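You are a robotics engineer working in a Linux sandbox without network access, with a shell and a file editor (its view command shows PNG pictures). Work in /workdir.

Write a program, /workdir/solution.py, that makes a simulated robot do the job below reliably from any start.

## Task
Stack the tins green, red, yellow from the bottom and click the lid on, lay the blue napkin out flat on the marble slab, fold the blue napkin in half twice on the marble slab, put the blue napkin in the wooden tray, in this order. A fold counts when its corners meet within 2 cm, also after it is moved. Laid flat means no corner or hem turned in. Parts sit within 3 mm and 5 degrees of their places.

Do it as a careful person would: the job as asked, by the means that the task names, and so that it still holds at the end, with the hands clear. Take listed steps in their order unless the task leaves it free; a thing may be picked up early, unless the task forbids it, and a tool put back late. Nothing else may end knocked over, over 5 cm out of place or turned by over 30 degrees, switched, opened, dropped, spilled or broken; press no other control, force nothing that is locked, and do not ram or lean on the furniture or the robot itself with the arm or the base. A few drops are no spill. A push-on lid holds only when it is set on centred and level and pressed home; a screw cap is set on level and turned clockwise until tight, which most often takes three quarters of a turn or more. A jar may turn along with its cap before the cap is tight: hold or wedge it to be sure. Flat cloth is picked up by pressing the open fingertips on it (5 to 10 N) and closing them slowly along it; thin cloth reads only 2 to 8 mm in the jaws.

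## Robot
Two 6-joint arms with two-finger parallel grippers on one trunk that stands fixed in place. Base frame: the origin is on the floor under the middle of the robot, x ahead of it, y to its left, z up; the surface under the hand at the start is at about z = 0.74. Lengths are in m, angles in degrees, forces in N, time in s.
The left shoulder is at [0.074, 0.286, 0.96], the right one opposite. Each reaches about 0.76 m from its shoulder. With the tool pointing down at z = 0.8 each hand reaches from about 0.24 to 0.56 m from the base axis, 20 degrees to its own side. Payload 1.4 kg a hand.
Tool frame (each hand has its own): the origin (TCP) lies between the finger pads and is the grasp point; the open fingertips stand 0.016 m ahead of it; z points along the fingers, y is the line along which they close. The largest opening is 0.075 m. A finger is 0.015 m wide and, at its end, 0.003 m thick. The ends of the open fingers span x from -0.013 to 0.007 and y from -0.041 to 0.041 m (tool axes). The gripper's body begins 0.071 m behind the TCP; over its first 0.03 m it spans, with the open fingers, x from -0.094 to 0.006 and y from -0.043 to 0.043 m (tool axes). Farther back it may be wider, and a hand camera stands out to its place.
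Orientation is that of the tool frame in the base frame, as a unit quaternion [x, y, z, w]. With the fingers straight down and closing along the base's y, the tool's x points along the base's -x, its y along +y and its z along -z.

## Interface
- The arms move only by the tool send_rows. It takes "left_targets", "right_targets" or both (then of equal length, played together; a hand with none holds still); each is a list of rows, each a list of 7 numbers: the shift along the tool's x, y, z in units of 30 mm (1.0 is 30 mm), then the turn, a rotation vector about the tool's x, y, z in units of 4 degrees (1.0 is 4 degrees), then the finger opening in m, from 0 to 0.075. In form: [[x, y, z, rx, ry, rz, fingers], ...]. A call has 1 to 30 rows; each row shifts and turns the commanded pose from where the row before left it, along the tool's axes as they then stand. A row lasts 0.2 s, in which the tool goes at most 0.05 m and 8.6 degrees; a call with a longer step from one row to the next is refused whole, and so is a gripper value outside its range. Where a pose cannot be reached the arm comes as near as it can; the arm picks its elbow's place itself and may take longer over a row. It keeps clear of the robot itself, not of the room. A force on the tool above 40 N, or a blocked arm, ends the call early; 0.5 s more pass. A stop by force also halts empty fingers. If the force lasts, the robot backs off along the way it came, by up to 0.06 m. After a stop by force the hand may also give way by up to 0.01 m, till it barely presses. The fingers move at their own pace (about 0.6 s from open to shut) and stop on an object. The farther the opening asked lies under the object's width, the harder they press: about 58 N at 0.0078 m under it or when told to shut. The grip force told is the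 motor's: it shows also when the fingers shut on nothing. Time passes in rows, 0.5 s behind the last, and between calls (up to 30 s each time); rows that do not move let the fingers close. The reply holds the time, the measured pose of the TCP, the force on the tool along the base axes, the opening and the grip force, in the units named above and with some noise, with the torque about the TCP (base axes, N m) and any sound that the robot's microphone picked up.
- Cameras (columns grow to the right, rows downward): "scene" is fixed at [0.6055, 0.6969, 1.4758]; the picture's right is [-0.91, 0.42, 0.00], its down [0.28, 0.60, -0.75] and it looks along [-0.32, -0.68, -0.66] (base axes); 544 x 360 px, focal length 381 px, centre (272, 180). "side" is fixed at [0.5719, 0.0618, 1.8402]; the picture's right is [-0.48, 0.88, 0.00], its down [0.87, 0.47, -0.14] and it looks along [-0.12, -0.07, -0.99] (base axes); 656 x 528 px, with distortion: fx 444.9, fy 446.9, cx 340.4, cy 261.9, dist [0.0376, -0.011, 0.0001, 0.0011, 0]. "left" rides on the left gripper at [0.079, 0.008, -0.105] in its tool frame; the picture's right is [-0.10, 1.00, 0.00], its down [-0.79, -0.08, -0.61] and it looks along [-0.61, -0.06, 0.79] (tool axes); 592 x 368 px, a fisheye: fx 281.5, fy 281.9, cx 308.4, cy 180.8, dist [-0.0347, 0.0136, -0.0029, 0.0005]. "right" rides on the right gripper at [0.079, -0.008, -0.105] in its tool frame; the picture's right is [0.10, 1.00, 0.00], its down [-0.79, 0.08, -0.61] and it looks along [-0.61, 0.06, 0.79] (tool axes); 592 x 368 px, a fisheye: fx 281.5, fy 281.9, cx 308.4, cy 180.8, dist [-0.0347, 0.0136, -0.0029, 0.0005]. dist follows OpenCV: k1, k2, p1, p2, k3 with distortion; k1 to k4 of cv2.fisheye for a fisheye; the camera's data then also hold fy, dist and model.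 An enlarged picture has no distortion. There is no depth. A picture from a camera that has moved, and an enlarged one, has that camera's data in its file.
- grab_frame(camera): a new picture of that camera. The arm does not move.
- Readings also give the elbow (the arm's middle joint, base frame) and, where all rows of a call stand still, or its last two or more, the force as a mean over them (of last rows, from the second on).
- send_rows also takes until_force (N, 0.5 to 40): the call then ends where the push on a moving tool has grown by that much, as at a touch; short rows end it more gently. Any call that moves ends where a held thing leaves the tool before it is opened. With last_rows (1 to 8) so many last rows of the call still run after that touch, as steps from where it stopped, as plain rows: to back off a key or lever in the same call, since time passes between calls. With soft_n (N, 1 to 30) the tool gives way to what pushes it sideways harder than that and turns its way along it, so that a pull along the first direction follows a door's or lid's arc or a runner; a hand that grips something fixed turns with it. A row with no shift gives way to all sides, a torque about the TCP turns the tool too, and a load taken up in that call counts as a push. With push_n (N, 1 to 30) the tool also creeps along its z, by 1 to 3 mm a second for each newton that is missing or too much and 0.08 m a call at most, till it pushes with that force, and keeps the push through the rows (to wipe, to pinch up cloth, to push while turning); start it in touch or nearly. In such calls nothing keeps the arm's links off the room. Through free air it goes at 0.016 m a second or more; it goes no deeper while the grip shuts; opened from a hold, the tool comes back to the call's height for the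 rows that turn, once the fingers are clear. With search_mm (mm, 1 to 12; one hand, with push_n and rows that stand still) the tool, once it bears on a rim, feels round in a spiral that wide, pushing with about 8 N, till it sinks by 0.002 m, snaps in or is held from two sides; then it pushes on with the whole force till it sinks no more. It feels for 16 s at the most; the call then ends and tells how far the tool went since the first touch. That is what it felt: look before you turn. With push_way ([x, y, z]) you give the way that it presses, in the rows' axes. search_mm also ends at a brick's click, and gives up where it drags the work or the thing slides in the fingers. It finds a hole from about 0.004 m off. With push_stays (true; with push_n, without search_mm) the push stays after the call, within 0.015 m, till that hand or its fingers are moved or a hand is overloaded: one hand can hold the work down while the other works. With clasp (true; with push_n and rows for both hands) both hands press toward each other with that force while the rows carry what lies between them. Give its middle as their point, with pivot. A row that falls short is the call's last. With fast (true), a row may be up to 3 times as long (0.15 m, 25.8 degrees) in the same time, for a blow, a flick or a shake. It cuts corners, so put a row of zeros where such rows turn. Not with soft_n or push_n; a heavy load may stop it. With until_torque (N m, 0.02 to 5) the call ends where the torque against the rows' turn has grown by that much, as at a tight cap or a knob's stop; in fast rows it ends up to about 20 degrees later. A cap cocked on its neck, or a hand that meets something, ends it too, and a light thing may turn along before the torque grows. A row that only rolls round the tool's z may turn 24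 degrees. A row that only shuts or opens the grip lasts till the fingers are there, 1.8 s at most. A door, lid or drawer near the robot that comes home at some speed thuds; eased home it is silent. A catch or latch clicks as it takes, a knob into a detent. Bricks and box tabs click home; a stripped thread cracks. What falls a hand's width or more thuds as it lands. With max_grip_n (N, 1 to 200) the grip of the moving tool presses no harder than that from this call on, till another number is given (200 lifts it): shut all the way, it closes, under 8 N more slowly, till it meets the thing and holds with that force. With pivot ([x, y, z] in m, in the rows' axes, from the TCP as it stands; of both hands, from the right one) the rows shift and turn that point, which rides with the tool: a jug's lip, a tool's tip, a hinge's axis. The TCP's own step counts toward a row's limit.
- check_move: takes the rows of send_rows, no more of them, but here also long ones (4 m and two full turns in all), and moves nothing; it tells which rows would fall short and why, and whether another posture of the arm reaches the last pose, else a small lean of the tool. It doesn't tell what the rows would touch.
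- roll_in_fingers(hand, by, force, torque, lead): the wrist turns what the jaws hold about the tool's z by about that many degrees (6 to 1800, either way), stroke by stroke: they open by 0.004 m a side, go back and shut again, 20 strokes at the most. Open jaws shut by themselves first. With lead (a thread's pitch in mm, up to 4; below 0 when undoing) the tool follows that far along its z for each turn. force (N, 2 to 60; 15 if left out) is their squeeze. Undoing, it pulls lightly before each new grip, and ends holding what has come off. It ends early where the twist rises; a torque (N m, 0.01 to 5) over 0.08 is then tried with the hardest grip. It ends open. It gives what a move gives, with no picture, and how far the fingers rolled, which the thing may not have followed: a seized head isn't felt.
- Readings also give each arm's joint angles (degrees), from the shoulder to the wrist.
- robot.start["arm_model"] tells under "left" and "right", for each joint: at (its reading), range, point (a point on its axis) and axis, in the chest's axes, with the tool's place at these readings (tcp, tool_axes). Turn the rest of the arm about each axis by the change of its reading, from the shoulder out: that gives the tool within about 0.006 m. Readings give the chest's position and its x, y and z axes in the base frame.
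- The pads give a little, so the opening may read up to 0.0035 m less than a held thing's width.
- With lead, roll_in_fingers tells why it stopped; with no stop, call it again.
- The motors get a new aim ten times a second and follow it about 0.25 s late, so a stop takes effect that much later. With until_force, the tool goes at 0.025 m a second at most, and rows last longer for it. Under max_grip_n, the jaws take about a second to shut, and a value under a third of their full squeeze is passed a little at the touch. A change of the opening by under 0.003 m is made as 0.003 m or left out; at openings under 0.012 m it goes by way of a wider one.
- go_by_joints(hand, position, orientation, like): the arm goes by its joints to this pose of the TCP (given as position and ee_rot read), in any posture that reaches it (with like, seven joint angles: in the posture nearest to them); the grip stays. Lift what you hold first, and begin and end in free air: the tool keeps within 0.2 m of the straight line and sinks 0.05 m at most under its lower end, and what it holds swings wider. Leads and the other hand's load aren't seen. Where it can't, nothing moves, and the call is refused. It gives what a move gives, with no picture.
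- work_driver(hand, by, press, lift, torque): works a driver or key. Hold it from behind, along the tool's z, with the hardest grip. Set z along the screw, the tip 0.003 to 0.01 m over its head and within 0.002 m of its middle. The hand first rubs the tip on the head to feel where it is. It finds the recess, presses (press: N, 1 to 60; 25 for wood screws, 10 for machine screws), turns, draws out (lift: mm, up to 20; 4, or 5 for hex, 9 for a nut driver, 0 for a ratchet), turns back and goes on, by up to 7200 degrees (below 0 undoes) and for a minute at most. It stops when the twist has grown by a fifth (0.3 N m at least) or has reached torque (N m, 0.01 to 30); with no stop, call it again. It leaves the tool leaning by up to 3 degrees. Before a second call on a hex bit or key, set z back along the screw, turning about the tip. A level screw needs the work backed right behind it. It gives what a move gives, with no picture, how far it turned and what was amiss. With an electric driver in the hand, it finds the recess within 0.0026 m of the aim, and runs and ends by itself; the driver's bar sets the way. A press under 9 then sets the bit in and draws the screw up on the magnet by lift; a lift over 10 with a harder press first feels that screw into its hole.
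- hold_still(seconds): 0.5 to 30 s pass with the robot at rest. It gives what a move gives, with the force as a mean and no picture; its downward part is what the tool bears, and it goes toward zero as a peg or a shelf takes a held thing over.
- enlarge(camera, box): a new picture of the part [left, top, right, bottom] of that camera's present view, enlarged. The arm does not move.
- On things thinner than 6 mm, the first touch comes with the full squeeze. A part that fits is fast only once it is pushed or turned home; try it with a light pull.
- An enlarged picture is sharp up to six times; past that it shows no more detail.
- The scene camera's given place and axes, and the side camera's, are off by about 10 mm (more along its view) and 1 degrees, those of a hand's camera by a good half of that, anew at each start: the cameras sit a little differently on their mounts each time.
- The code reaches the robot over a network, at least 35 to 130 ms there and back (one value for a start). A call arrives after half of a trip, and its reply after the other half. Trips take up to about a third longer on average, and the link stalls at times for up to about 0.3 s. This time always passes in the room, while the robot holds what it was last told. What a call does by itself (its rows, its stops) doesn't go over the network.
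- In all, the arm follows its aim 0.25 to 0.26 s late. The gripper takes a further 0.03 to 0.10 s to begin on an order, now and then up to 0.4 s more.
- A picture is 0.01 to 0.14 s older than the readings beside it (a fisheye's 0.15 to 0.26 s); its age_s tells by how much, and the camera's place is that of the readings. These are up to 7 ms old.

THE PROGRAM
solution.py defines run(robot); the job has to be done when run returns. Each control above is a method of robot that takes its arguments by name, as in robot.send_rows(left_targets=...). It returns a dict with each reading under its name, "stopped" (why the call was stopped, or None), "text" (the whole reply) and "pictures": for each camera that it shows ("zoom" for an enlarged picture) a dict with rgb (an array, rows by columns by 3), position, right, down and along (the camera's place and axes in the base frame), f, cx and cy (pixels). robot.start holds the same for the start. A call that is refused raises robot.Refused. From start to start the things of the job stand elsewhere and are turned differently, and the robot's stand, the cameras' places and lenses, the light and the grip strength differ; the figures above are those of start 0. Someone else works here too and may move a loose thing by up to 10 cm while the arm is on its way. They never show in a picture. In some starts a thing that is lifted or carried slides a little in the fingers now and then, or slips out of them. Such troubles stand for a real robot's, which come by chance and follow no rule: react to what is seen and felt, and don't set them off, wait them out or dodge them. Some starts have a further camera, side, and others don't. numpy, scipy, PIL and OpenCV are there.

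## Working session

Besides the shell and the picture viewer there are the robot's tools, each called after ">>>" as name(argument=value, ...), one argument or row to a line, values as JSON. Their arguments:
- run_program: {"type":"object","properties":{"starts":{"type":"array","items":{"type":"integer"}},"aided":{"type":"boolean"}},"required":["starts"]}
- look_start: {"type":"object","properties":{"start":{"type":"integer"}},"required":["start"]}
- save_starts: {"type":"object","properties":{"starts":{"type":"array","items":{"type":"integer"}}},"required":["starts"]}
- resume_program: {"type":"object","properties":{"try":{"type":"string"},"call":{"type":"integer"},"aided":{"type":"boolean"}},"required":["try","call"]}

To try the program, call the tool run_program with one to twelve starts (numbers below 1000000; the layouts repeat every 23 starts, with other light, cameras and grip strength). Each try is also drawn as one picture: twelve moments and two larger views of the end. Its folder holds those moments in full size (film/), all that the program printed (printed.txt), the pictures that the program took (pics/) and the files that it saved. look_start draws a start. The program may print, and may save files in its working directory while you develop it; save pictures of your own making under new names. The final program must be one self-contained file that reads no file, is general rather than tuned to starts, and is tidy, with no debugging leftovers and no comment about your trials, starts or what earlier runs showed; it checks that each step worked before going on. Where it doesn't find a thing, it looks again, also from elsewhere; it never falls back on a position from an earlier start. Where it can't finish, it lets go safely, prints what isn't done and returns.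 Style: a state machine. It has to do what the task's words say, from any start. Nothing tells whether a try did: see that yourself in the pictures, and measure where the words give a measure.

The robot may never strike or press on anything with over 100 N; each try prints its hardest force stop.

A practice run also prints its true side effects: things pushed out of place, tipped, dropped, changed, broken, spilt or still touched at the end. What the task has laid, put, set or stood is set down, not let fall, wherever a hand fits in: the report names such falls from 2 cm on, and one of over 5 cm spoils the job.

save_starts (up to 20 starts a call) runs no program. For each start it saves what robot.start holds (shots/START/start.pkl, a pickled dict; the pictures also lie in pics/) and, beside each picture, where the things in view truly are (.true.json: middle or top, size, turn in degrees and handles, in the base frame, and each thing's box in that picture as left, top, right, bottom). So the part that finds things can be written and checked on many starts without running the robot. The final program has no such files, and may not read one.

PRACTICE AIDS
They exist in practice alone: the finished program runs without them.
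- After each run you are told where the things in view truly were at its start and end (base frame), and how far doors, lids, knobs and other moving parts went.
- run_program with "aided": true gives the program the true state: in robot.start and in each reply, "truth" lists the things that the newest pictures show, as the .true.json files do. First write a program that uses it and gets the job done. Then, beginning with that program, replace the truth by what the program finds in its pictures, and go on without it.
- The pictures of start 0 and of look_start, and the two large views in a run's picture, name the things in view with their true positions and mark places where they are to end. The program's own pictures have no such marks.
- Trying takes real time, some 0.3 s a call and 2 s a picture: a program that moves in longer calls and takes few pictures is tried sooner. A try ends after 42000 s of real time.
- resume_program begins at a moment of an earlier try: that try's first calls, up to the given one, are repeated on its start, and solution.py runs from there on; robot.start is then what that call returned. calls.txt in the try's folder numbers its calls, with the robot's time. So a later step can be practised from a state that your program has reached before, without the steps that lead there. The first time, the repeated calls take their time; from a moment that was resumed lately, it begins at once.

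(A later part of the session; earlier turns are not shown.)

```bash
cd /workdir; cat src/a_geometry.py src/c_rig.py
```

```text
"""Stacks and closes a tiffin, then spreads a napkin, folds it twice and puts it in the tray.

Everything is measured with the hand cameras. The marble slab serves as the target against
which the arms are calibrated, and as the reference in every later picture.
"""
import collections
import contextlib
import itertools
from dataclasses import dataclass

import cv2
import numpy as np
from scipy import ndimage
from scipy.optimize import least_squares
from scipy.spatial.distance import cdist
from scipy.spatial.transform import Rotation

HANDS = ("left", "right")
AHEAD, LEFT, UP = np.eye(3)
FINGERS_DOWN = np.diag([-1.0, 1.0, -1.0])

TABLE_HEIGHT = 0.74
SLAB_SIDE, SLAB_THICKNESS = 0.37, 0.01
MARBLE_TINT = np.array([1.06, 1.0, 0.87])

# A tin is placed by the middle line of its bead, the lid by its outer edge.
RIM_RADIUS, RIM_HEIGHT, BEAD_RADIUS = 0.0428, 0.0445, 0.00175
LID_RADIUS, LID_HEIGHT, KNOB_HEIGHT = 0.045, 0.0065, 0.0215
TIN_PITCH, LID_PITCH = 0.04, 0.002
SCAN_STEP = 0.00025

NAPKIN_SIDE = 0.31
TRAY_SIDE, TRAY_WALL, TRAY_FLOOR, TRAY_HEIGHT = 0.215, 0.005, 0.005, 0.022

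JAW_OPEN = 0.075
TIP_AHEAD = 0.016
JOINT_STIFFNESS = np.array([75.0, 75.0, 75.0, 10.0, 10.0, 10.0])


class Setback(Exception):
    """A step did not work out; the job may look again and retry."""


# ---------------------------------------------------------------- geometry

def norm(v):
    return np.linalg.norm(v, axis=-1)


def unit(v):
    v = np.asarray(v, float)
    return v / np.maximum(norm(v), 1e-12)[..., None]


def turn(rotvec):
    rotvec = np.array(rotvec, float)
    return Rotation.from_rotvec(rotvec.reshape(-1, 3)).as_matrix().reshape(rotvec.shape + (3,))


def rotvec_of(matrix):
    return Rotation.from_matrix(matrix).as_rotvec()


def turn_onto(a, b):
    """The smallest rotation that takes direction a to direction b."""
    a, b = unit(a), unit(b)
    axis = np.cross(a, b)
    return turn(unit(axis) * np.arctan2(norm(axis), a @ b))


def pose(axes, origin):
    origin = np.asarray(origin, float)
    result = np.zeros(np.broadcast_shapes(np.shape(axes)[:-2], origin.shape[:-1]) + (4, 4))
    result[..., :3, :3], result[..., :3, 3], result[..., 3, 3] = axes, origin, 1
    return result


def small_pose(six):
    return pose(turn(six[3:6]), six[:3])


def inverse(frame):
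    back = np.swapaxes(frame[..., :3, :3], -1, -2)
    return pose(back, -(back @ frame[..., :3, 3:])[..., 0])


def apply(frame, points):
    """Points given in a frame, in its parent's axes; a stack of frames gives a stack of point lists."""
    origin = frame[:3, 3] if frame.ndim == 2 else frame[..., None, :3, 3]
    return np.asarray(points, float) @ np.swapaxes(frame[..., :3, :3], -1, -2) + origin


def shifted(frame, shift):
    return pose(frame[..., :3, :3], frame[..., :3, 3] + shift)


def blend(a, b, shares):
    shares = np.asarray(shares)[..., None]
    axes = a[:3, :3] @ turn(shares * rotvec_of(a[:3, :3].T @ b[:3, :3]))
    return pose(axes, a[:3, 3] + shares * (b[:3, 3] - a[:3, 3]))


def gap(a, b):
    """Distance (m) and angle (degrees) between two poses."""
    step = inverse(a) @ b
    return norm(step[..., :3, 3]), np.degrees(norm(rotvec_of(step[..., :3, :3])))


def at_height(xy, z):
    xy = np.asarray(xy, float)[..., :2]
    return np.concatenate([xy, np.broadcast_to(z, xy.shape[:-1])[..., None]], axis=-1)


def level(v):
    return at_height(v, 0.0)


def heading(angle):
    return np.stack([np.cos(angle), np.sin(angle), np.zeros_like(angle, float)], axis=-1)


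def bearing(v):
    return np.arctan2(v[..., 1], v[..., 0])


def wrap(angle, period=2 * np.pi):
    return (angle + period / 2) % period - period / 2


def yawed(angle):
    return turn(np.asarray(angle)[..., None] * UP)


def ring(centre, radius, count=12):
    return centre + radius * heading(np.arange(count) * 2 * np.pi / count)


def disc(centre, radius):
    return np.concatenate([ring(centre, radius), ring(centre, 0.6 * radius, 8), ring(centre, 0.25 * radius, 4)])


def combinations(*ranges):
    return [axis.ravel() for axis in np.meshgrid(*ranges, indexing="ij")]


def hand_pose(tip, yaw, tilt, towards=None):
    """Fingers down at tip, the camera facing yaw, then tilted to point towards a bearing (yaw if none)."""
    axis = np.cross(heading(yaw if towards is None else towards), UP)
    return pose(turn(axis * np.asarray(tilt)[..., None]) @ yawed(yaw) @ FINGERS_DOWN, tip)


@dataclass
class Square:
    """A level square, given by the middle of its top."""
    centre: np.ndarray
    yaw: float
    side: float

    def outward(self, index):
        return heading(self.yaw + np.asarray(index) * np.pi / 2)

    def outline(self, per_side=1):
        sides, shares = combinations(np.arange(4), np.linspace(-1, 1, per_side, endpoint=False))
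        return self.centre + self.side / 2 * (self.outward(sides) + shares[:, None] * self.outward(sides + 1))

    def beyond(self, points):
        """How far points lie outside of the square, seen from above."""
        return np.abs((points - self.centre) @ self.outward([0, 1]).T).max(-1) - self.side / 2


# ---------------------------------------------------------------- arm kinematics

class Chain:
    """One arm up to the point between its fingertips: a turret, three parallel hinges, a yaw and a roll."""

    def __init__(self, model, chest):
        used = [i for i, axis in enumerate(model["axis"]) if norm(axis) > 0.5]
        self.home = np.radians(model["at"])[used]
        self.limits = np.radians(model["range"])[used]
        self.points = apply(chest, model["point"])[used]
        self.axes = unit(np.array(model["axis"])[used] @ chest[:3, :3].T)
        tool_axes = turn(rotvec_of(np.array(model["tool_axes"]).T))
        self.tool = chest @ pose(tool_axes, model["tcp"] + TIP_AHEAD * tool_axes[:, 2])
        self.foot = self.points[0]
        along = np.linalg.lstsq(np.c_[self.axes[4], -self.axes[5]], self.points[5] - self.points[4], rcond=None)[0]
        self.points[4] = self.points[5] = self.points[5] + along[1] * self.axes[5]
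        self.wrist_in_tool = apply(inverse(self.tool), self.points[5])
        outward = unit(np.cross(self.axes[1], UP))
        outward *= np.sign(outward @ (self.points[3] - self.foot))
        flat = np.c_[(self.points - self.foot) @ outward, self.points[:, 2]]
        self.shoulder = flat[1]
        self.lengths = norm(np.diff(flat[1:5], axis=0))
        hinge, last_link = np.cross(outward, UP), unit(self.points[4] - self.points[3])
        natural = [UP, hinge, hinge, hinge, np.cross(last_link, hinge), self.tool[:3, 2]]
        self.signs = np.sign(np.sum(self.axes * natural, axis=1))
        self.zero = self.home - self.signs * self._natural_angles(self.tool)[0]

    def links(self, angles):
        """The motion of each link from its home place."""
        turns = turn(self.axes * (angles - self.home)[..., None])
        steps = pose(turns, self.points - (turns @ self.points[..., None])[..., 0])
        return np.stack(list(itertools.accumulate(np.moveaxis(steps, -3, 0), np.matmul)), axis=-3)

    def forward(self, angles):
        return self.links(angles)[..., 5, :, :] @ self.tool

    def joints(self, angles):
        """A point on each joint's axis, and the axes."""
        links = self.links(angles)
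        turns = links[..., :3, :3]
        return (turns @ self.points[..., None])[..., 0] + links[..., :3, 3], (turns @ self.axes[..., None])[..., 0]

    def torques(self, angles, point, force):
        """The joint torques that exert a force at a point of the hand."""
        points, axes = self.joints(angles)
        return np.sum(np.cross(point[..., None, :] - points, force) * axes, -1)

    def _natural_angles(self, tool):
        x_axis, z_axis = tool[..., :3, 0], tool[..., :3, 2]
        wrist = tool[..., :3, :3] @ self.wrist_in_tool + tool[..., :3, 3]
        swing = bearing(wrist - self.foot)
        outward = heading(swing)
        hinge = np.cross(outward, UP)
        pitch = np.arctan2(z_axis[..., 2], np.sum(z_axis * outward, -1))
        yaw = np.arcsin(np.clip(np.sum(z_axis * hinge, -1), -1, 1))
        yaw_axis = unit(np.cross(z_axis, hinge))
        roll = np.arctan2(np.sum(np.cross(yaw_axis, x_axis) * z_axis, -1), np.sum(yaw_axis * x_axis, -1))
        upper, fore, last = self.lengths
        reach = norm((wrist - self.foot)[..., :2]) - last * np.cos(pitch) - self.shoulder[0]
        rise = wrist[..., 2] - last * np.sin(pitch) - self.shoulder[1]
        cosine = (reach ** 2 + rise ** 2 - upper ** 2 - fore ** 2) / (2 * upper * fore)
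        bend = -np.arccos(np.clip(cosine, -1, 1))
        lift = np.arctan2(rise, reach) - np.arctan2(fore * np.sin(bend), upper + fore * np.cos(bend))
        return np.stack([swing, lift, bend, wrap(pitch - lift - bend), yaw, roll], -1), cosine

    def solve(self, tool):
        """Joint angles for tool poses, and the degrees left to the nearest limit or to a straight elbow."""
        natural, cosine = self._natural_angles(tool)
        angles = self.zero + self.signs * natural
        room = np.minimum(angles - self.limits[:, 0], self.limits[:, 1] - angles).min(-1)
        elbow_room = -natural[..., 2] - np.radians(12) - 3 * np.maximum(cosine - 1, 0)
        return angles, np.degrees(np.minimum(room, elbow_room))


# ---------------------------------------------------------------- the arms

# Balls that wrap the hand: x, y, z from the shut fingertips, the share of the opening that adds to y, and the radius.
HAND_BALLS = np.array([[x, side * y, z, side / 2, radius]
                       for x, y, z, radius in [(-0.003, 0.001, -0.012, 0.012), (-0.014, 0.003, -0.042, 0.021),
                                               (-0.015, 0.008, -0.078, 0.025), (-0.07, 0.008, -0.078, 0.025)]
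                       for side in (-1, 1)] + [[0.083, 0, -0.128, 0, 0.025], [-0.044, 0, -0.11, 0, 0.05]])
ARM_RADII = np.r_[HAND_BALLS[:, 4], 0.045, 0.045, 0.05, 0.045, 0.045, 0.055, 0.045, 0.045, 0.055]
NO_ARM = np.zeros((len(ARM_RADII), 3))
OPEN_FINGERTIPS = np.array([[0.0064, -0.039, -0.001], [0.0064, 0.039, -0.001]])
FINGER_SHAPE = np.array([[0.009, -0.002, 0.002], [0.009, 0.006, 0.002], [-0.008, -0.002, 0.002],
                         [-0.06, -0.002, -0.085], [0.004, -0.002, -0.085], [0.004, 0.03, -0.085]])
PALM_SHAPE = np.array(list(itertools.product((-0.094, 0.008), (-0.046, 0.046), (-0.08, -0.117))))


def arms_apart(balls, others):
    squares = np.sum(balls ** 2, -1)[..., None] + np.sum(others ** 2, -1)[..., None, :] - 2 * balls @ np.swapaxes(others, -1, -2)
    return (np.sqrt(np.abs(squares)) - ARM_RADII[:, None] - ARM_RADII).min((-1, -2))


class Arm:
    """One arm: its readings, what it was last told, and how its true pose differs from the read one."""

    # Spreads of the calibrated errors: joint zeros, sag per N m, the camera's mount and the arm's.
    SPREAD = np.r_[np.radians([0.6, 0.6, 0.6, 3, 2.5, 3]), np.radians([0.01, 0.04, 0.04, 0.3, 0.3, 0.3]),
                   [0.008] * 3, np.radians([0.5] * 3), [0.004] * 3, np.radians([0.3, 1.0, 0.1])]
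    SAG = np.radians([0, 0.14, 0, 0.35, 0.7, 0])
    PLAY = np.radians(0.12)

    def __init__(self, name, start):
        self.name = name
        chest = pose(np.array(start["chest axes"]).T, start["chest position"])
        self.chain = Chain(start["arm_model"][name], chest)
        self.lens = View(start["pictures"][name])
        self.mount = inverse(self.chain.tool) @ self.lens.frame
        self.errors = np.zeros(len(self.SPREAD))
        self.play = np.zeros(6)
        self.balance = np.ones(3, np.float32)
        self.read(start)
        self.aim = self.angles
        self.jaw = self.opening

    def read(self, reply):
        axes = Rotation.from_quat(reply[self.name + "_ee_rot"]).as_matrix()
        self.angles = self.chain.solve(pose(axes, reply[self.name + "_position"] + TIP_AHEAD * axes[:, 2]))[0]
        self.opening = float(np.clip(reply[self.name + "_opening"], 0, JAW_OPEN))
        self.squeeze = reply[self.name + "_finger_force"]
        self.force = np.array(reply.get(self.name + "_mean force", reply[self.name + "_wrist_force"]))

    def _bend(self, angles, errors):
        """True minus read joint angles."""
        hand = self.chain.forward(angles) @ np.array([-0.04, 0, -0.12, 1])
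        return errors[:6] + (self.SAG + errors[6:12]) * self.chain.torques(angles, hand[..., :3], -10 * UP)

    def _stand(self, errors):
        """How the whole arm is displaced; the readings are about right in the home posture."""
        home = self.chain.forward(self.chain.home + self._bend(self.chain.home, errors))
        return shifted(small_pose(errors[18:]), self.chain.tool[:3, 3]) @ pose(np.eye(3), -home[:3, 3])

    def true_pose(self, angles, errors=None, play=None):
        errors = self.errors if errors is None else errors
        bent = angles + self._bend(angles, errors) + (self.play if play is None else play)
        return self._stand(errors) @ self.chain.forward(bent)

    def camera_in_hand(self, errors=None):
        errors = self.errors if errors is None else errors
        return self.mount @ small_pose(errors[12:18])

    def solve(self, target):
        """The joint readings at which the hand truly has a pose, and the degrees of room there."""
        angles, room = self.chain.solve(inverse(self._stand(self.errors)) @ target)
        angles = angles - self._bend(angles, self.errors) - self.play
        return angles, np.minimum(self.chain.solve(self.chain.forward(angles))[1], room + 2)

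    @property
    def pose(self):
        return self.true_pose(self.angles)

    @property
    def tip(self):
        return self.pose[:3, 3]

    def outward(self, point):
        return bearing(point - self.chain.foot)

    def distance(self, point):
        return norm(level(point - self.chain.foot))

    def balls(self, angles, opening=None):
        """The middles of balls with ARM_RADII that wrap the arm, from the fingertips to the shoulder."""
        points, axes = self.chain.joints(angles)
        shoulder, elbow, knuckle, wrist = np.moveaxis(points[..., 1:5, :], -2, 0)
        motor = wrist - 0.06 * self.chain.signs[4] * axes[..., 4, :]
        limbs = np.stack([motor, wrist, *np.linspace(knuckle, elbow, 4), *np.linspace(elbow, shoulder, 4)[1:]], -2)
        hand = HAND_BALLS[:, :3] + HAND_BALLS[:, 3:4] * [0, self.opening if opening is None else opening, 0]
        return np.concatenate([apply(self.true_pose(angles), hand), limbs], -2)


class Rig:
    """Both arms with their cameras, and what they have to keep clear of."""

    def __init__(self, robot):
        self.robot = robot
        self.arms = self.left, self.right = [Arm(name, robot.start) for name in HANDS]
        self.slab = None
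        self.posts = {"mast": (2 * UP, 0.04)}
        self.sounds = ""
        self.random = np.random.default_rng(0)

    def other(self, arm):
        return self.right if arm is self.left else self.left

    def nearer(self, point):
        return min(self.arms, key=lambda arm: arm.distance(point))

    @property
< truncated lines 361-403 >
...range(len(options)), picks], totals.min()

    # ------------------------------------------------------------ moving

    def note(self, reply):
        for arm in self.arms:
            arm.read(reply)
        self.sounds += " ".join(line for line in reply["text"].splitlines() if line.startswith("heard"))

    def wait(self, seconds=0.5):
        self.note(self.robot.hold_still(seconds=seconds))

    def send(self, tracks, jaws=None):
        """Plays one list of joint aims per arm, a row each."""
        rows = {}
        for arm, track in tracks.items():
            poses = arm.chain.forward(np.array([arm.aim, *track])) @ pose(np.eye(3), -TIP_AHEAD * UP)
            steps = inverse(poses[:-1]) @ poses[1:]
            openings = np.broadcast_to((jaws or {}).get(arm, arm.jaw), len(track))
            rows[arm] = np.c_[steps[:, :3, 3] / 0.03, np.degrees(rotvec_of(steps[:, :3, :3])) / 4, openings]
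        for first in range(0, len(track), 30):
            reply = self.robot.send_rows(**{arm.name + "_targets": rows[arm][first:first + 30].tolist() for arm in rows})
            self.note(reply)
            for arm, track in tracks.items():
                arm.aim, arm.jaw = track[:first + 30][-1], rows[arm][:first + 30][-1, 6]
            if reply["stopped"] or "out of reach" in reply["text"]:
                for arm in tracks:
                    arm.aim = arm.angles
                raise Setback(f"the arm was stopped: {reply['stopped'] or 'out of reach'}")

    def swing(self, goals, pace=0.045):
        """Moves arms straight in joint space."""
        count = 1
        while True:
            tracks = {arm: np.linspace(arm.aim, goal, count + 1) for arm, goal in goals.items()}
            steps = [gap(arm.chain.forward(track[:-1]), arm.chain.forward(track[1:])) for arm, track in tracks.items()]
            excess = max(max(way.max() / pace, angle.max() / 8) for way, angle in steps)
            if excess <= 1:
                return self.send({arm: track[1:] for arm, track in tracks.items()})
            count = int(np.ceil(count * excess))

    def follow(self, routes, pace=0.03):
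        """Moves hands together along straight lines through lists of poses; pace is in metres a row."""
        routes = {arm: np.array([arm.true_pose(arm.aim), *route]) for arm, route in routes.items()}
        needs = [np.maximum(way / pace, angle / 7) for way, angle in (gap(r[:-1], r[1:]) for r in routes.values())]
        counts = np.maximum(np.ceil(np.max(needs, axis=0)), 1).astype(int)
        tracks = {}
        for arm, route in routes.items():
            poses = np.concatenate([blend(a, b, np.arange(1, n + 1) / n) for a, b, n in zip(route, route[1:], counts)])
            angles, room = arm.solve(poses)
            if room.min() < -12:
                raise Setback(f"the {arm.name} arm cannot follow its way")
            tracks[arm] = np.clip(angles, *arm.chain.limits.T)
        self.send(tracks)

    def go(self, arm, target, pace=0.03):
        self.follow({arm: [target]}, pace)

    def travel(self, arm, target, opening=JAW_OPEN):
        """Takes an empty hand to a pose, by a detour if something is in the way."""
        goal, widest = arm.solve(target)[0], max(opening, arm.opening)
        arm.jaw = opening
        need = min(0.025, self.clearance(arm, np.array([arm.angles, goal]), widest).min() - 0.003)
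        if self.clearance(arm, np.linspace(arm.angles, goal, 25), widest).min() < need:
            middle = (arm.angles + goal) / 2
            vias = middle + self.random.normal(size=(200, 6)) * np.linspace(0.1, 0.6, 200)[:, None]
            vias, room = arm.chain.solve(arm.chain.forward(vias))
            vias = vias[room > 3]
            ways = np.concatenate([np.linspace(arm.angles, vias, 14), np.linspace(vias, goal, 14)])
            clear = self.clearance(arm, ways, widest).min(0)
            if clear.max() < min(need, 0.003):
                raise Setback(f"no free way for the {arm.name} arm")
            self.swing({arm: vias[np.argmax(np.minimum(clear, need) - 0.002 * norm(vias - middle))]})
        self.swing({arm: goal})

    def settle(self, targets, within=0.001, tries=8):
        """Nudges the aims until the joints' friction and sag no longer keep the hands off their poses."""
        for _ in range(tries):
            aims = {}
            for arm, target in targets.items():
                way, angle = gap(arm.pose, target)
                if way > within or angle > 1.0:
                    aims[arm] = arm.aim + np.clip(arm.solve(target)[0] - arm.angles, -0.03, 0.03)
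            if not aims:
                break
            self.swing(aims)

    def press(self, forces, rows=2):
        """Shifts the aims so that the soft joints add these forces at the fingertips."""
        self.send({arm: np.linspace(arm.aim, arm.aim + arm.chain.torques(arm.angles, arm.tip, force) / JOINT_STIFFNESS, rows + 1)[1:]
                   for arm, force in forces.items()})

    def set_jaws(self, openings):
        self.send({arm: [arm.aim] for arm in openings}, openings)

    def rest_pose(self, arm):
        side = np.sign(arm.chain.foot[1])
        return hand_pose(at_height(arm.chain.foot + 0.27 * heading(0.7 * side), 1.03), 0.7 * side, 0.4)

    def rest(self, arm):
        if gap(arm.pose, self.rest_pose(arm))[0] > 0.03:
            self.travel(arm, self.rest_pose(arm))

    # ------------------------------------------------------------ looking

    def sight(self, arm, poses, points):
        """Which points the camera would see, past its open fingers and the other arm, from hand poses."""
        cameras = poses @ arm.camera_in_hand()
        local = apply(inverse(cameras), points)
        across, down = np.moveaxis(local[..., :2] / np.maximum(local[..., 2:], 1e-3), -1, 0)
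        past_fingers = (down < -0.16 + 0.7 * np.clip(np.abs(across) - 0.35, 0, 0.6)) | ((np.abs(across) < 0.18) & (down < 0.2))
        other = self.other(arm)
        eyes = cameras[..., None, :3, 3]
        balls = other.balls(other.angles) - eyes
        rays = unit(points - eyes)
        along = np.maximum(rays @ np.swapaxes(balls, -1, -2), 0)
        past_arm = (norm(balls)[..., None, :] ** 2 - along ** 2 > ARM_RADII ** 2)[..., 2:].all(-1)
        return past_fingers & past_arm & (np.abs(across) < 1.0) & (down > -1.05)

    def lookouts(self, arm, middle, heights, count=6000):
        """Reachable, clear hand poses around a point, and their joint angles."""
        random = self.random.uniform
        swing = arm.outward(middle) + random(-0.7, 0.7, count)
        tips = at_height(arm.chain.foot + random(0.15, 0.62, (count, 1)) * heading(swing), self.table + random(*heights, count))
        poses = hand_pose(tips, swing + random(-1.8, 1.8, count), random(0, 0.9, count), swing + random(-1.2, 1.2, count))
        poses = poses[(arm.chain.solve(poses)[1] > 7) & (tips[:, 0] > 0.24) & (np.abs(swing) < 1.2)]
        angles = arm.solve(poses)[0]
        clear = self.clearance(arm, angles) > 0.03
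        return poses[clear], angles[clear]

    def go_look(self, arm, points, steepness=1.0, away_from=None):
        """Takes an open hand to where its camera sees the points at about that sine of slope, and returns the view."""
        poses, angles = self.lookouts(arm, points.mean(0), (0.14, 0.45))
        eyes = (poses @ arm.camera_in_hand())[:, :3, 3]
        score = (4 * self.sight(arm, poses, points).mean(1) - 2 * np.abs(unit(eyes[:, None] - points)[..., 2] - steepness).mean(1)
                 - 0.05 * np.abs(angles - arm.angles).max(1))
        if away_from is not None:
            score += 3 * np.minimum(norm(eyes - away_from), 0.2)
        best = np.argsort(-score)[:30]
        direct = self.clearance(arm, np.linspace(arm.angles, angles[best], 12)[2:]).min(0) > 0.025
        for choice in best[np.argsort(-score[best] - 0.3 * direct)][::10]:
            with contextlib.suppress(Setback):
                self.travel(arm, poses[choice])
                return self.look(arm, points)
        raise Setback(f"the {arm.name} arm cannot get to where it would see")

    def snapshot(self, arm, points):
        """An enlarged picture from a hand's camera that takes in the points, with the robot masked out."""
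        self.wait()
        lens = arm.lens
        lens.frame = arm.pose @ arm.camera_in_hand()
        pixels = np.clip(lens.project(points), [60, 0], lens.size - [60, 0])
        low = np.minimum(pixels.min(0), lens.size - 100)
        box = np.r_[low, np.maximum(pixels.max(0), low + [100, 40])]
        view = View(self.robot.enlarge(camera=arm.name, box=[int(v) for v in box])["pictures"]["zoom"], arm.balance)
        view.frame = lens.frame
        view.cover(apply(arm.pose, PALM_SHAPE))
        for side in (-1, 1):
            view.cover(apply(arm.pose, (FINGER_SHAPE + [0, arm.opening / 2, 0]) * [1, side, 1]))
        other = self.other(arm)
        for middle, radius in zip(other.balls(other.angles), ARM_RADII):
            view.cover(middle + ring(0, radius) @ turn_onto(UP, middle - view.eye).T)
        return view

    def register(self, arm, view, spread, doubts):
        """Corrects a view's pose, and the arm's play with it, by the slab's edges; returns those edges."""
        def camera(play):
            return arm.true_pose(arm.angles, play=play) @ arm.camera_in_hand()

        for doubt in doubts:
            edges = slab_edges(view, self.slab, doubt)
            arm.play = least_squares(lambda play: np.r_[edge_misfit(camera(play), edges, self.slab), play / spread],
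                                     np.zeros(6), loss="soft_l1", x_scale=0.01).x
            view.frame = camera(arm.play)
        return edges

    def look(self, arm, points):
        arm.play = np.zeros(6)
        view = self.snapshot(arm, points)
        self.register(arm, view, Arm.PLAY, [0.02])
        return view

    # ------------------------------------------------------------ calibrating

    def locate_slab(self):
        """Finds the slab roughly, from the hands' present places or else from others."""
        for swing in (None, 0.0, -0.6, 0.6):
            if swing is not None:
                self.swing({arm: arm.solve(hand_pose(at_height(arm.chain.foot + 0.27 * heading(swing), 1.0), swing, 0.25))[0]
                            for arm in self.arms})
            cameras = HANDS + ("scene",)
            views = [View(self.robot.grab_frame(camera=name)["pictures"][name]) for name in cameras]
            score, slab = max((find_slab(view) for view in views), key=lambda found: found[0])
            if score > 0.45:
                self.slab = slab
                return
        raise Setback("the marble slab is not in sight")

    def measure_fingertips(self, arm):
        """Holds the open fingers in front of the slab and returns the rays to their tips."""
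        poses, angles = self.lookouts(arm, self.slab.centre, (0.12, 0.2))
        eyes = (poses @ arm.camera_in_hand())[:, None, :3, 3]
        rays = unit(apply(poses, OPEN_FINGERTIPS) - eyes)
        behind = eyes + rays * (self.slab.centre[2] - eyes[..., 2:]) / np.minimum(rays[..., 2:], -0.01)
        order = np.argsort(self.slab.beyond(behind).max(1) + 0.02 * np.abs(angles - arm.angles).max(1))
        for choice in order[:40:10]:
            self.travel(arm, poses[choice])
            tips = apply(arm.pose, OPEN_FINGERTIPS)
            view = self.snapshot(arm, apply(arm.pose, ring(0, 0.058)))
            rays = find_fingertips(view, view.project(tips))
            if rays is not None:
                return rays
        raise Setback(f"the {arm.name} fingertips cannot be made out")

    def sight_slab(self, arm, count=10):
        """Views the slab from postures that differ much; returns joint angles, view and edge rays for each."""
        outline = self.slab.outline(8)
        poses, angles = self.lookouts(arm, self.slab.centre, (0.12, 0.35))
        seen = self.sight(arm, poses, outline).mean(1)
        good = seen >= min(0.6, np.percentile(seen, 90))
        poses, angles, chosen = poses[good], angles[good], [seen[good].argmax()]
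        weights = np.array([2, 2, 1.5, 2, 2, 0.7])
        while len(chosen) < count:
            chosen.append(norm((angles[:, None] - angles[chosen]) * weights).min(1).argmax())
        sightings = []
        while chosen:
            nearest = min(chosen, key=lambda i: np.abs(angles[i] - arm.angles).max())
            chosen.remove(nearest)
            self.travel(arm, poses[nearest])
            view = self.snapshot(arm, Square(self.slab.centre, self.slab.yaw, SLAB_SIDE + 0.08).outline(4))
            edges = self.register(arm, view, 0.06, [0.13, 0.05, 0.012])
            arm.play = np.zeros(6)
            if len(set(edges[:, 0])) >= 3:
                sightings.append((arm.angles, view, edges))
        if len(sightings) < 6:
            raise Setback(f"the {arm.name} camera saw too little of the slab")
        return list(zip(*sightings))

    def calibrate(self):
        """Fits both arms' errors and the slab's place to views of the slab and of the fingertips."""
        angles, views, edges, tips = {}, {}, {}, {}
        for arm in self.arms:
            self.rest(self.other(arm))
            angles[arm], views[arm], edges[arm] = self.sight_slab(arm)
            tips[arm] = self.measure_fingertips(arm)
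        spread = np.r_[0.05, 0.05, 0.003, 0.1, Arm.SPREAD, Arm.SPREAD]

        def unpack(values):
            values = values * spread
            slab = Square(self.slab.centre + values[:3], self.slab.yaw + values[3], SLAB_SIDE)
            return slab, dict(zip(self.arms, values[4:].reshape(2, -1)))

        def cameras(arm, errors):
            return arm.true_pose(np.array(angles[arm]), errors[arm]) @ arm.camera_in_hand(errors[arm])

        def misfit(values):
            slab, errors = unpack(values)
            parts = [values]
            for arm in self.arms:
                rays = unit(apply(inverse(arm.camera_in_hand(errors[arm])), OPEN_FINGERTIPS))
                parts.append((rays - tips[arm]).ravel() / 0.002)
                parts += [edge_misfit(camera, seen, slab) / 2 for camera, seen in zip(cameras(arm, errors), edges[arm])]
            return np.concatenate(parts)

        values = np.zeros(len(spread))
        for doubt in (0.015, 0.006, 0.004):
            values = least_squares(misfit, values, loss="soft_l1", max_nfev=25, ftol=1e-4).x
            slab, errors = unpack(values)
            for arm in self.arms:
                for view, camera in zip(views[arm], cameras(arm, errors)):
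                    view.frame = camera
                edges[arm] = [slab_edges(view, slab, doubt) for view in views[arm]]
        if np.median(np.abs(misfit(values))) > 0.7 or min(sum(map(len, edges[arm])) for arm in self.arms) < 500:
            raise Setback("the views of the slab do not agree")
        self.slab = slab
        for arm in self.arms:
            arm.errors = errors[arm]
            arm.balance = arm.balance * white_balance(views[arm], slab)
```

```bash
cd /workdir; sed -n 112,166p src/c_rig.py; cat src/e_cloth.py
```

```text
    def other(self, arm):
        return self.right if arm is self.left else self.left

    def nearer(self, point):
        return min(self.arms, key=lambda arm: arm.distance(point))

    @property
    def table(self):
        return TABLE_HEIGHT if self.slab is None else self.slab.centre[2] - SLAB_THICKNESS

    def on_surface(self, points):
        return at_height(points, self.table + SLAB_THICKNESS * (self.slab.beyond(level(points)) < 0))

    # ------------------------------------------------------------ keeping clear

    def clearance(self, arm, angles, opening=JAW_OPEN, ignore=(), other_balls=None):
        """The least distance of the arm from the table, the robot and the upright things in posts."""
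        balls, other = arm.balls(angles, opening), self.other(arm)
        others = other.balls(other.angles) if other_balls is None else other_balls
        hand, both_radii = slice(len(HAND_BALLS)), ARM_RADII[:, None] + ARM_RADII
        trunk_edge = arm.chain.foot + [0.11, 0, -0.05]
        gaps = [(balls[..., 4:, 2] - ARM_RADII[4:]).min(-1) - self.table - TRAY_HEIGHT + 0.004,
                arms_apart(balls, others),
                (norm(balls[..., hand, None, :] - balls[..., None, -3:, :]) - both_radii[hand, -3:]).min((-1, -2)) - 0.015,
                (norm(np.maximum(balls - trunk_edge, 0)[..., ::2]) - ARM_RADII)[..., :-3].min(-1)]
        for name, (top, radius) in self.posts.items():
            if name not in ignore:
                beside, above = norm(level(balls - top)) - radius, balls[..., 2] - top[2]
                gaps.append((np.hypot(np.maximum(beside, 0), np.maximum(above, 0)) - ARM_RADII).min(-1))
        return np.min(gaps, axis=0)

    def strain(self, arm, targets, opening, ignore=(), other_balls=None):
        """A cost for poses: small in easy reach, infinite out of reach or too close to something."""
        angles, room = arm.solve(targets)
        clear = self.clearance(arm, angles, opening, ignore, other_balls)
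        cost = np.maximum(12 - room, 0) / 12 + np.maximum(0.025 - clear, 0) / 0.025
        return np.where((room > 2) & (clear > 0.004), cost, np.inf)

    @staticmethod
    def cheapest_route(arm, options, costs, start):
        """Picks one pose from each row of options so that costs and joint travel are least; returns poses and cost."""
        totals, previous, choices = np.zeros(1), arm.solve(start)[0][None], []
        for angles, cost in zip(arm.solve(options)[0], costs):
            ways = totals + 10 * cdist(angles, previous, "sqeuclidean")
            totals, previous = ways.min(1) + cost, angles
            choices.append(ways.argmin(1))
        picks = [totals.argmin()]
        for choice in choices[:0:-1]:
            picks.insert(0, choice[picks[0]])
        return options[np.arange(len(options)), picks], totals.min()

    # ------------------------------------------------------------ moving

    def note(self, reply):
        for arm in self.arms:


# ---------------------------------------------------------------- handling cloth

@dataclass
class Bite:
    """A pinch at the cloth's edge: the point on the edge, the direction into the cloth, and how much that direction matters."""
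    edge: np.ndarray
    inward: np.ndarray
    keenness: float = 3.0
    depth: float = 0.028
    later: callable = lambda poses, yaws: 0

    @classmethod
    def astride(cls, point, across, width, keenness=30.0):
        """A pinch with both fingertips on the cloth, which raises a ridge through a point."""
        return cls(point - (width / 2 - 0.01) * across, across, keenness, width - 0.01)

    @property
    def width(self):
        return self.depth + 0.01

    @property
    def middle(self):
        return self.edge + (self.depth - self.width / 2) * self.inward


def drape(start, end, curve=1.25):
    """Points from a high start to a low end along which hanging cloth is laid out without slack."""
    heights = np.linspace(1, 0, 7)[:, None]
    return end + level(start - end) * heights ** curve + (start - end) * UP * heights


class ClothHands:
    """Pinching cloth up, carrying it and letting it go, with one hand or both."""

    def __init__(self, rig):
        self.rig = rig
        self.holders = []

    # ------------------------------------------------------------ planning

    def pinch_options(self, arm, bite, other_balls):
        """The cheapest hand poses for a bite, with both fingertips level, and their costs."""
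        rolls, tilts = np.radians(combinations(np.arange(-112.5, 113, 7.5), np.arange(-42, 46, 6)))
        yaws = arm.outward(bite.middle) + rolls + wrap(bearing(bite.inward) - arm.outward(bite.middle), np.radians(7.5))
        fingertips = bite.middle + np.array([-1, 1])[:, None, None] * bite.width / 2 * heading(yaws + np.pi / 2)
        surfaces = self.rig.on_surface(np.concatenate([fingertips + offset for offset in ring(0, 0.012, 4)]))[..., 2]
        lowest_edge = np.clip(0.05 * tilts, -0.008, 0.006)[:, None] * AHEAD
        poses = hand_pose(at_height(fingertips.mean(0), surfaces.max(0)), yaws, tilts) @ pose(np.eye(3), -lowest_edge)
        askew = wrap(yaws + np.pi / 2 - bearing(bite.inward), np.pi)
        costs = (sum(self.rig.strain(arm, shifted(poses, lift * UP), 0.04, other_balls=other_balls) for lift in (0, 0.035))
                 + bite.keenness * askew ** 2 + bite.later(poses, yaws) + tilts ** 2 + 0.02 * rolls ** 2 + 200 * np.ptp(surfaces, axis=0))
        cheapest = np.argsort(costs)[:100]
        return poses[cheapest], costs[cheapest]

    def plan_pinches(self, bites):
        """A pose for each hand's bite, and their cost."""
        other_balls = NO_ARM if len(bites) == 2 else None
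        poses, costs = zip(*(self.pinch_options(arm, bite, other_balls) for arm, bite in bites.items()))
        total = costs[0]
        if len(bites) == 2:
            first, second = (arm.balls(arm.solve(options)[0], 0.04) for arm, options in zip(bites, poses))
            apart = arms_apart(first[:, None], second)
            total = costs[0][:, None] + costs[1] + np.where(apart > 0.012, np.maximum(1 - apart / 0.04, 0), np.inf)
        picks = np.unravel_index(total.argmin(), total.shape)
        return {arm: options[pick] for arm, options, pick in zip(bites, poses, picks)}, total.min()

    @staticmethod
    def overturn(arm, goal, twist):
        """The cost of pinching so that the wrist is overturned once it has made a twist on its way to a goal."""
        return lambda poses, yaws: 3 * np.maximum(np.abs(yaws + twist - arm.outward(goal)) - 1.85, 0) ** 2

    def stiff_carry(self, arm, way, turned):
        """The cost of pinching so that the hand, once turned, cannot keep its attitude along a way."""
        return lambda poses, yaws: 3 * np.minimum(self.rig.strain(arm, pose(turned @ poses[:, :3, :3], way[:, None]), 0.025, (), NO_ARM), 2).mean(0)

    def nearest_route(self, arm, start, wishes, other_balls):
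        """Hand poses at the wished places; where reach and room demand it they lean about the held edge, or else wring it."""
        steps = np.array([-75, -58, -42, -28, -16, -7, 0, 7, 16, 28, 42, 58, 75])
        rolls, slants, leans = np.radians(combinations(steps[1:-1], steps, np.arange(-78, 79, 13)))
        closing = wishes[:, None, :3, 1]
        turns = yawed(rolls) @ turn(leans[:, None] * unit(np.cross(UP, closing))) @ turn(slants[:, None] * closing)
        options = pose(turns @ wishes[:, None, :3, :3], wishes[:, None, :3, 3])
        late = 8 * np.linspace(0, 1, len(wishes))[:, None] ** 8
        costs = (0.5 + late) * leans ** 2 + (5 + late) * (rolls ** 2 + slants ** 2) + 100 * (arm.chain.solve(options)[1] < 0)
        kept = np.arange(len(wishes))[:, None], np.argsort(costs)[:, :600]
        costs = costs[kept] + 3 * self.rig.strain(arm, options[kept], 0.025, other_balls=other_balls)
        return self.rig.cheapest_route(arm, options[kept], costs, start)

    def plan_carry(self, starts, ways, twist=0.0, lean=0.0):
        """Routes through each hand's points, and their cost; the hands turn by twist and end leaning into the last leg."""
        ways = {arm: np.array([starts[arm][:3, 3], *way]) for arm, way in ways.items()}
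        legs = np.diff(list(ways.values()), axis=1)
        counts = np.ceil(norm(legs).max(0) / 0.05).astype(int)
        shares = np.linspace(0, 1, counts.sum() + 1)[1:]
        lean_axis = np.cross(UP, unit(level(legs[:, -1].sum(0))))
        turns = turn(lean * shares[:, None] ** 2 * lean_axis) @ yawed(twist * np.minimum(2 * shares, 1))
        wishes = {arm: pose(turns @ starts[arm][:3, :3],
                            np.concatenate([np.linspace(a, b, n + 1)[1:] for a, b, n in zip(way, way[1:], counts)]))
                  for arm, way in ways.items()}
        plans = []
        for order in itertools.permutations(ways):
            routes, total, balls = {}, 0.0, None if len(ways) == 1 else NO_ARM
            for arm in order:
                routes[arm], cost = self.nearest_route(arm, starts[arm], wishes[arm], balls)
                total, balls = total + cost, arm.balls(arm.solve(routes[arm])[0], 0.025)[:, None]
            plans.append((routes, total / len(shares)))
        return min(plans, key=lambda plan: plan[1])

    # ------------------------------------------------------------ doing

    @staticmethod
    def holds_cloth(arm):
        return 0.0008 < arm.opening < 0.02

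    def pinch(self, bites):
        """Takes hold of the cloth with each hand; one that comes up empty tries again, wider and harder."""
        if len(bites) == 2:
            for arm in bites:
                self.rig.rest(arm)
        poses, cost = self.plan_pinches(bites)
        if np.isinf(cost):
            raise Setback("the napkin cannot be pinched there")
        for arm, target in poses.items():
            self.rig.travel(arm, shifted(target, 0.035 * UP - 0.025 * target[:3, 2]), bites[arm].width)
        self.holders += bites
        width = max(bite.width for bite in bites.values())
        for extra in range(3):
            self.rub(poses, np.r_[np.arange(min(width + 0.008 * extra, JAW_OPEN), 0.005, -0.004), 0], 9 + 2 * extra)
            poses = {arm: target for arm, target in poses.items() if not self.holds_cloth(arm)}
            if not poses:
                return
        self.release(poses)
        raise Setback("the cloth did not come up between the fingers")

    def rub(self, poses, openings, force):
        """Presses the fingertips on the cloth and takes the jaws slowly through some openings."""
        rig = self.rig
        rig.set_jaws(dict.fromkeys(poses, openings[0]))
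        over = {arm: shifted(target, 0.006 * UP) for arm, target in poses.items()}
        rig.follow({arm: [shifted(target, 0.025 * UP), target] for arm, target in over.items()}, 0.015)
        rig.settle(over, 0.0012, 3)
        relaxed = {arm: arm.aim for arm in poses}
        rig.press({arm: -force * UP for arm in poses}, 3)
        with contextlib.suppress(Setback):
            rig.send({arm: [arm.aim] * len(openings) for arm in poses}, dict.fromkeys(poses, openings))
        rig.set_jaws(dict.fromkeys(poses, openings[-1]))
        rig.swing(relaxed, 0.01)

    def carry(self, ways, twist=0.0, lean=0.0, pace=0.03):
        """Takes the holding hands through their points, pausing at the top."""
        routes, cost = self.plan_carry({arm: arm.pose for arm in ways}, ways, twist, lean)
        if np.isinf(cost):
            raise Setback("no free way for the napkin")
        heights = np.mean(list(routes.values()), axis=0)[:, 2, 3]
        stops = sorted({0, 1 + heights.argmax(), len(heights)})
        for first, last in zip(stops, stops[1:]):
            self.rig.follow({arm: route[first:last] for arm, route in routes.items()}, pace)
            if not all(map(self.holds_cloth, ways)):
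                raise Setback("the napkin slipped from the fingers")

    def release(self, arms):
        """Opens the jaws and draws the fingers out backwards."""
        rig, arms = self.rig, list(arms)
        self.holders = [arm for arm in self.holders if arm not in arms]
        rig.set_jaws(dict.fromkeys(arms, 0.025))
        steps = np.array([[0.012, 0], [0.024, 0], [0.035, 0.002], [0.04, 0.015], [0.04, 0.035]])
        rig.follow({arm: self.nearest_route(arm, arm.pose, shifted(arm.pose, steps @ [-arm.pose[:3, 2], UP]), None)[0]
                    for arm in arms}, 0.014)

    def slide(self, start, goal, twist=0.0, lead=0.0):
        """Moves flat cloth like a sheet, its middle from start to goal, under open fingertips about lead ahead of that."""
        rig, onward = self.rig, unit(level(goal - start))
        arm = rig.nearer(start + lead * onward)
        rig.rest(rig.other(arm))
        rolls, tilts, leads = combinations(np.radians(np.arange(-105, 106, 15)), np.radians(np.arange(-40, 41, 10)),
                                           np.linspace(-0.1, 0.1, 5))
        shares = np.linspace(0, 1, int(norm(goal - start) / 0.012) + 4)[:, None]
        yaws = arm.outward(start) + rolls
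        tips = start + shares[..., None] * (goal - start) + leads[:, None] * heading(bearing(onward) + shares * twist)
        poses = hand_pose(at_height(tips, rig.slab.centre[2] + 0.006), yaws + shares * twist, tilts)
        costs = (sum(rig.strain(arm, shifted(poses[[0, -1]], lift * UP), JAW_OPEN).sum(0) for lift in (0, 0.035))
                 + 2 * wrap(yaws - bearing(onward), np.pi) ** 2 + tilts ** 2 + 12 * np.abs(leads - lead)
                 + 300 * np.maximum(rig.slab.beyond(tips).max(0) + 0.015, 0))
        if np.isinf(costs.min()):
            raise Setback("the napkin cannot be slid there")
        poses = poses[:, costs.argmin()]
        rig.travel(arm, shifted(poses[0], 0.035 * UP))
        rig.go(arm, poses[0], 0.015)
        rig.settle({arm: poses[0]}, 0.0015, 2)
        rig.press({arm: -5 * UP}, 3)
        angles, touched = arm.solve(poses)[0], arm.tip
        track = angles + arm.chain.torques(angles, poses[:, :3, 3], -5 * UP) / JOINT_STIFFNESS
        rig.send({arm: track[1:] - track[0] + arm.aim})
        lag = level(poses[-1, :3, 3] - poses[0, :3, 3] + touched - arm.tip)
        rig.swing({arm: arm.aim + arm.solve(shifted(poses[-1], lag))[0] - angles[-1]}, 0.012)
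        rig.go(arm, shifted(arm.pose, 0.002 * UP), 0.015)
        rig.go(arm, shifted(poses[-1], 0.035 * UP), 0.015)

    def iron(self, spot, along, slack):
        """Presses the fingertips on both sides of a crease and parts them, if a hand gets there."""
        rig, bite = self.rig, Bite.astride(spot, along, 0.028, 3.0)
        for arm in sorted(rig.arms, key=lambda arm: arm.distance(spot)):
            poses, costs = self.pinch_options(arm, bite, NO_ARM)
            if np.isfinite(costs[0]):
                rig.rest(rig.other(arm))
                rig.travel(arm, shifted(poses[0], 0.035 * UP), bite.width)
                self.rub({arm: poses[0]}, bite.width + np.arange(0, slack + 0.001, 0.004), 7)
                return rig.go(arm, shifted(poses[0], 0.035 * UP), 0.015)
```

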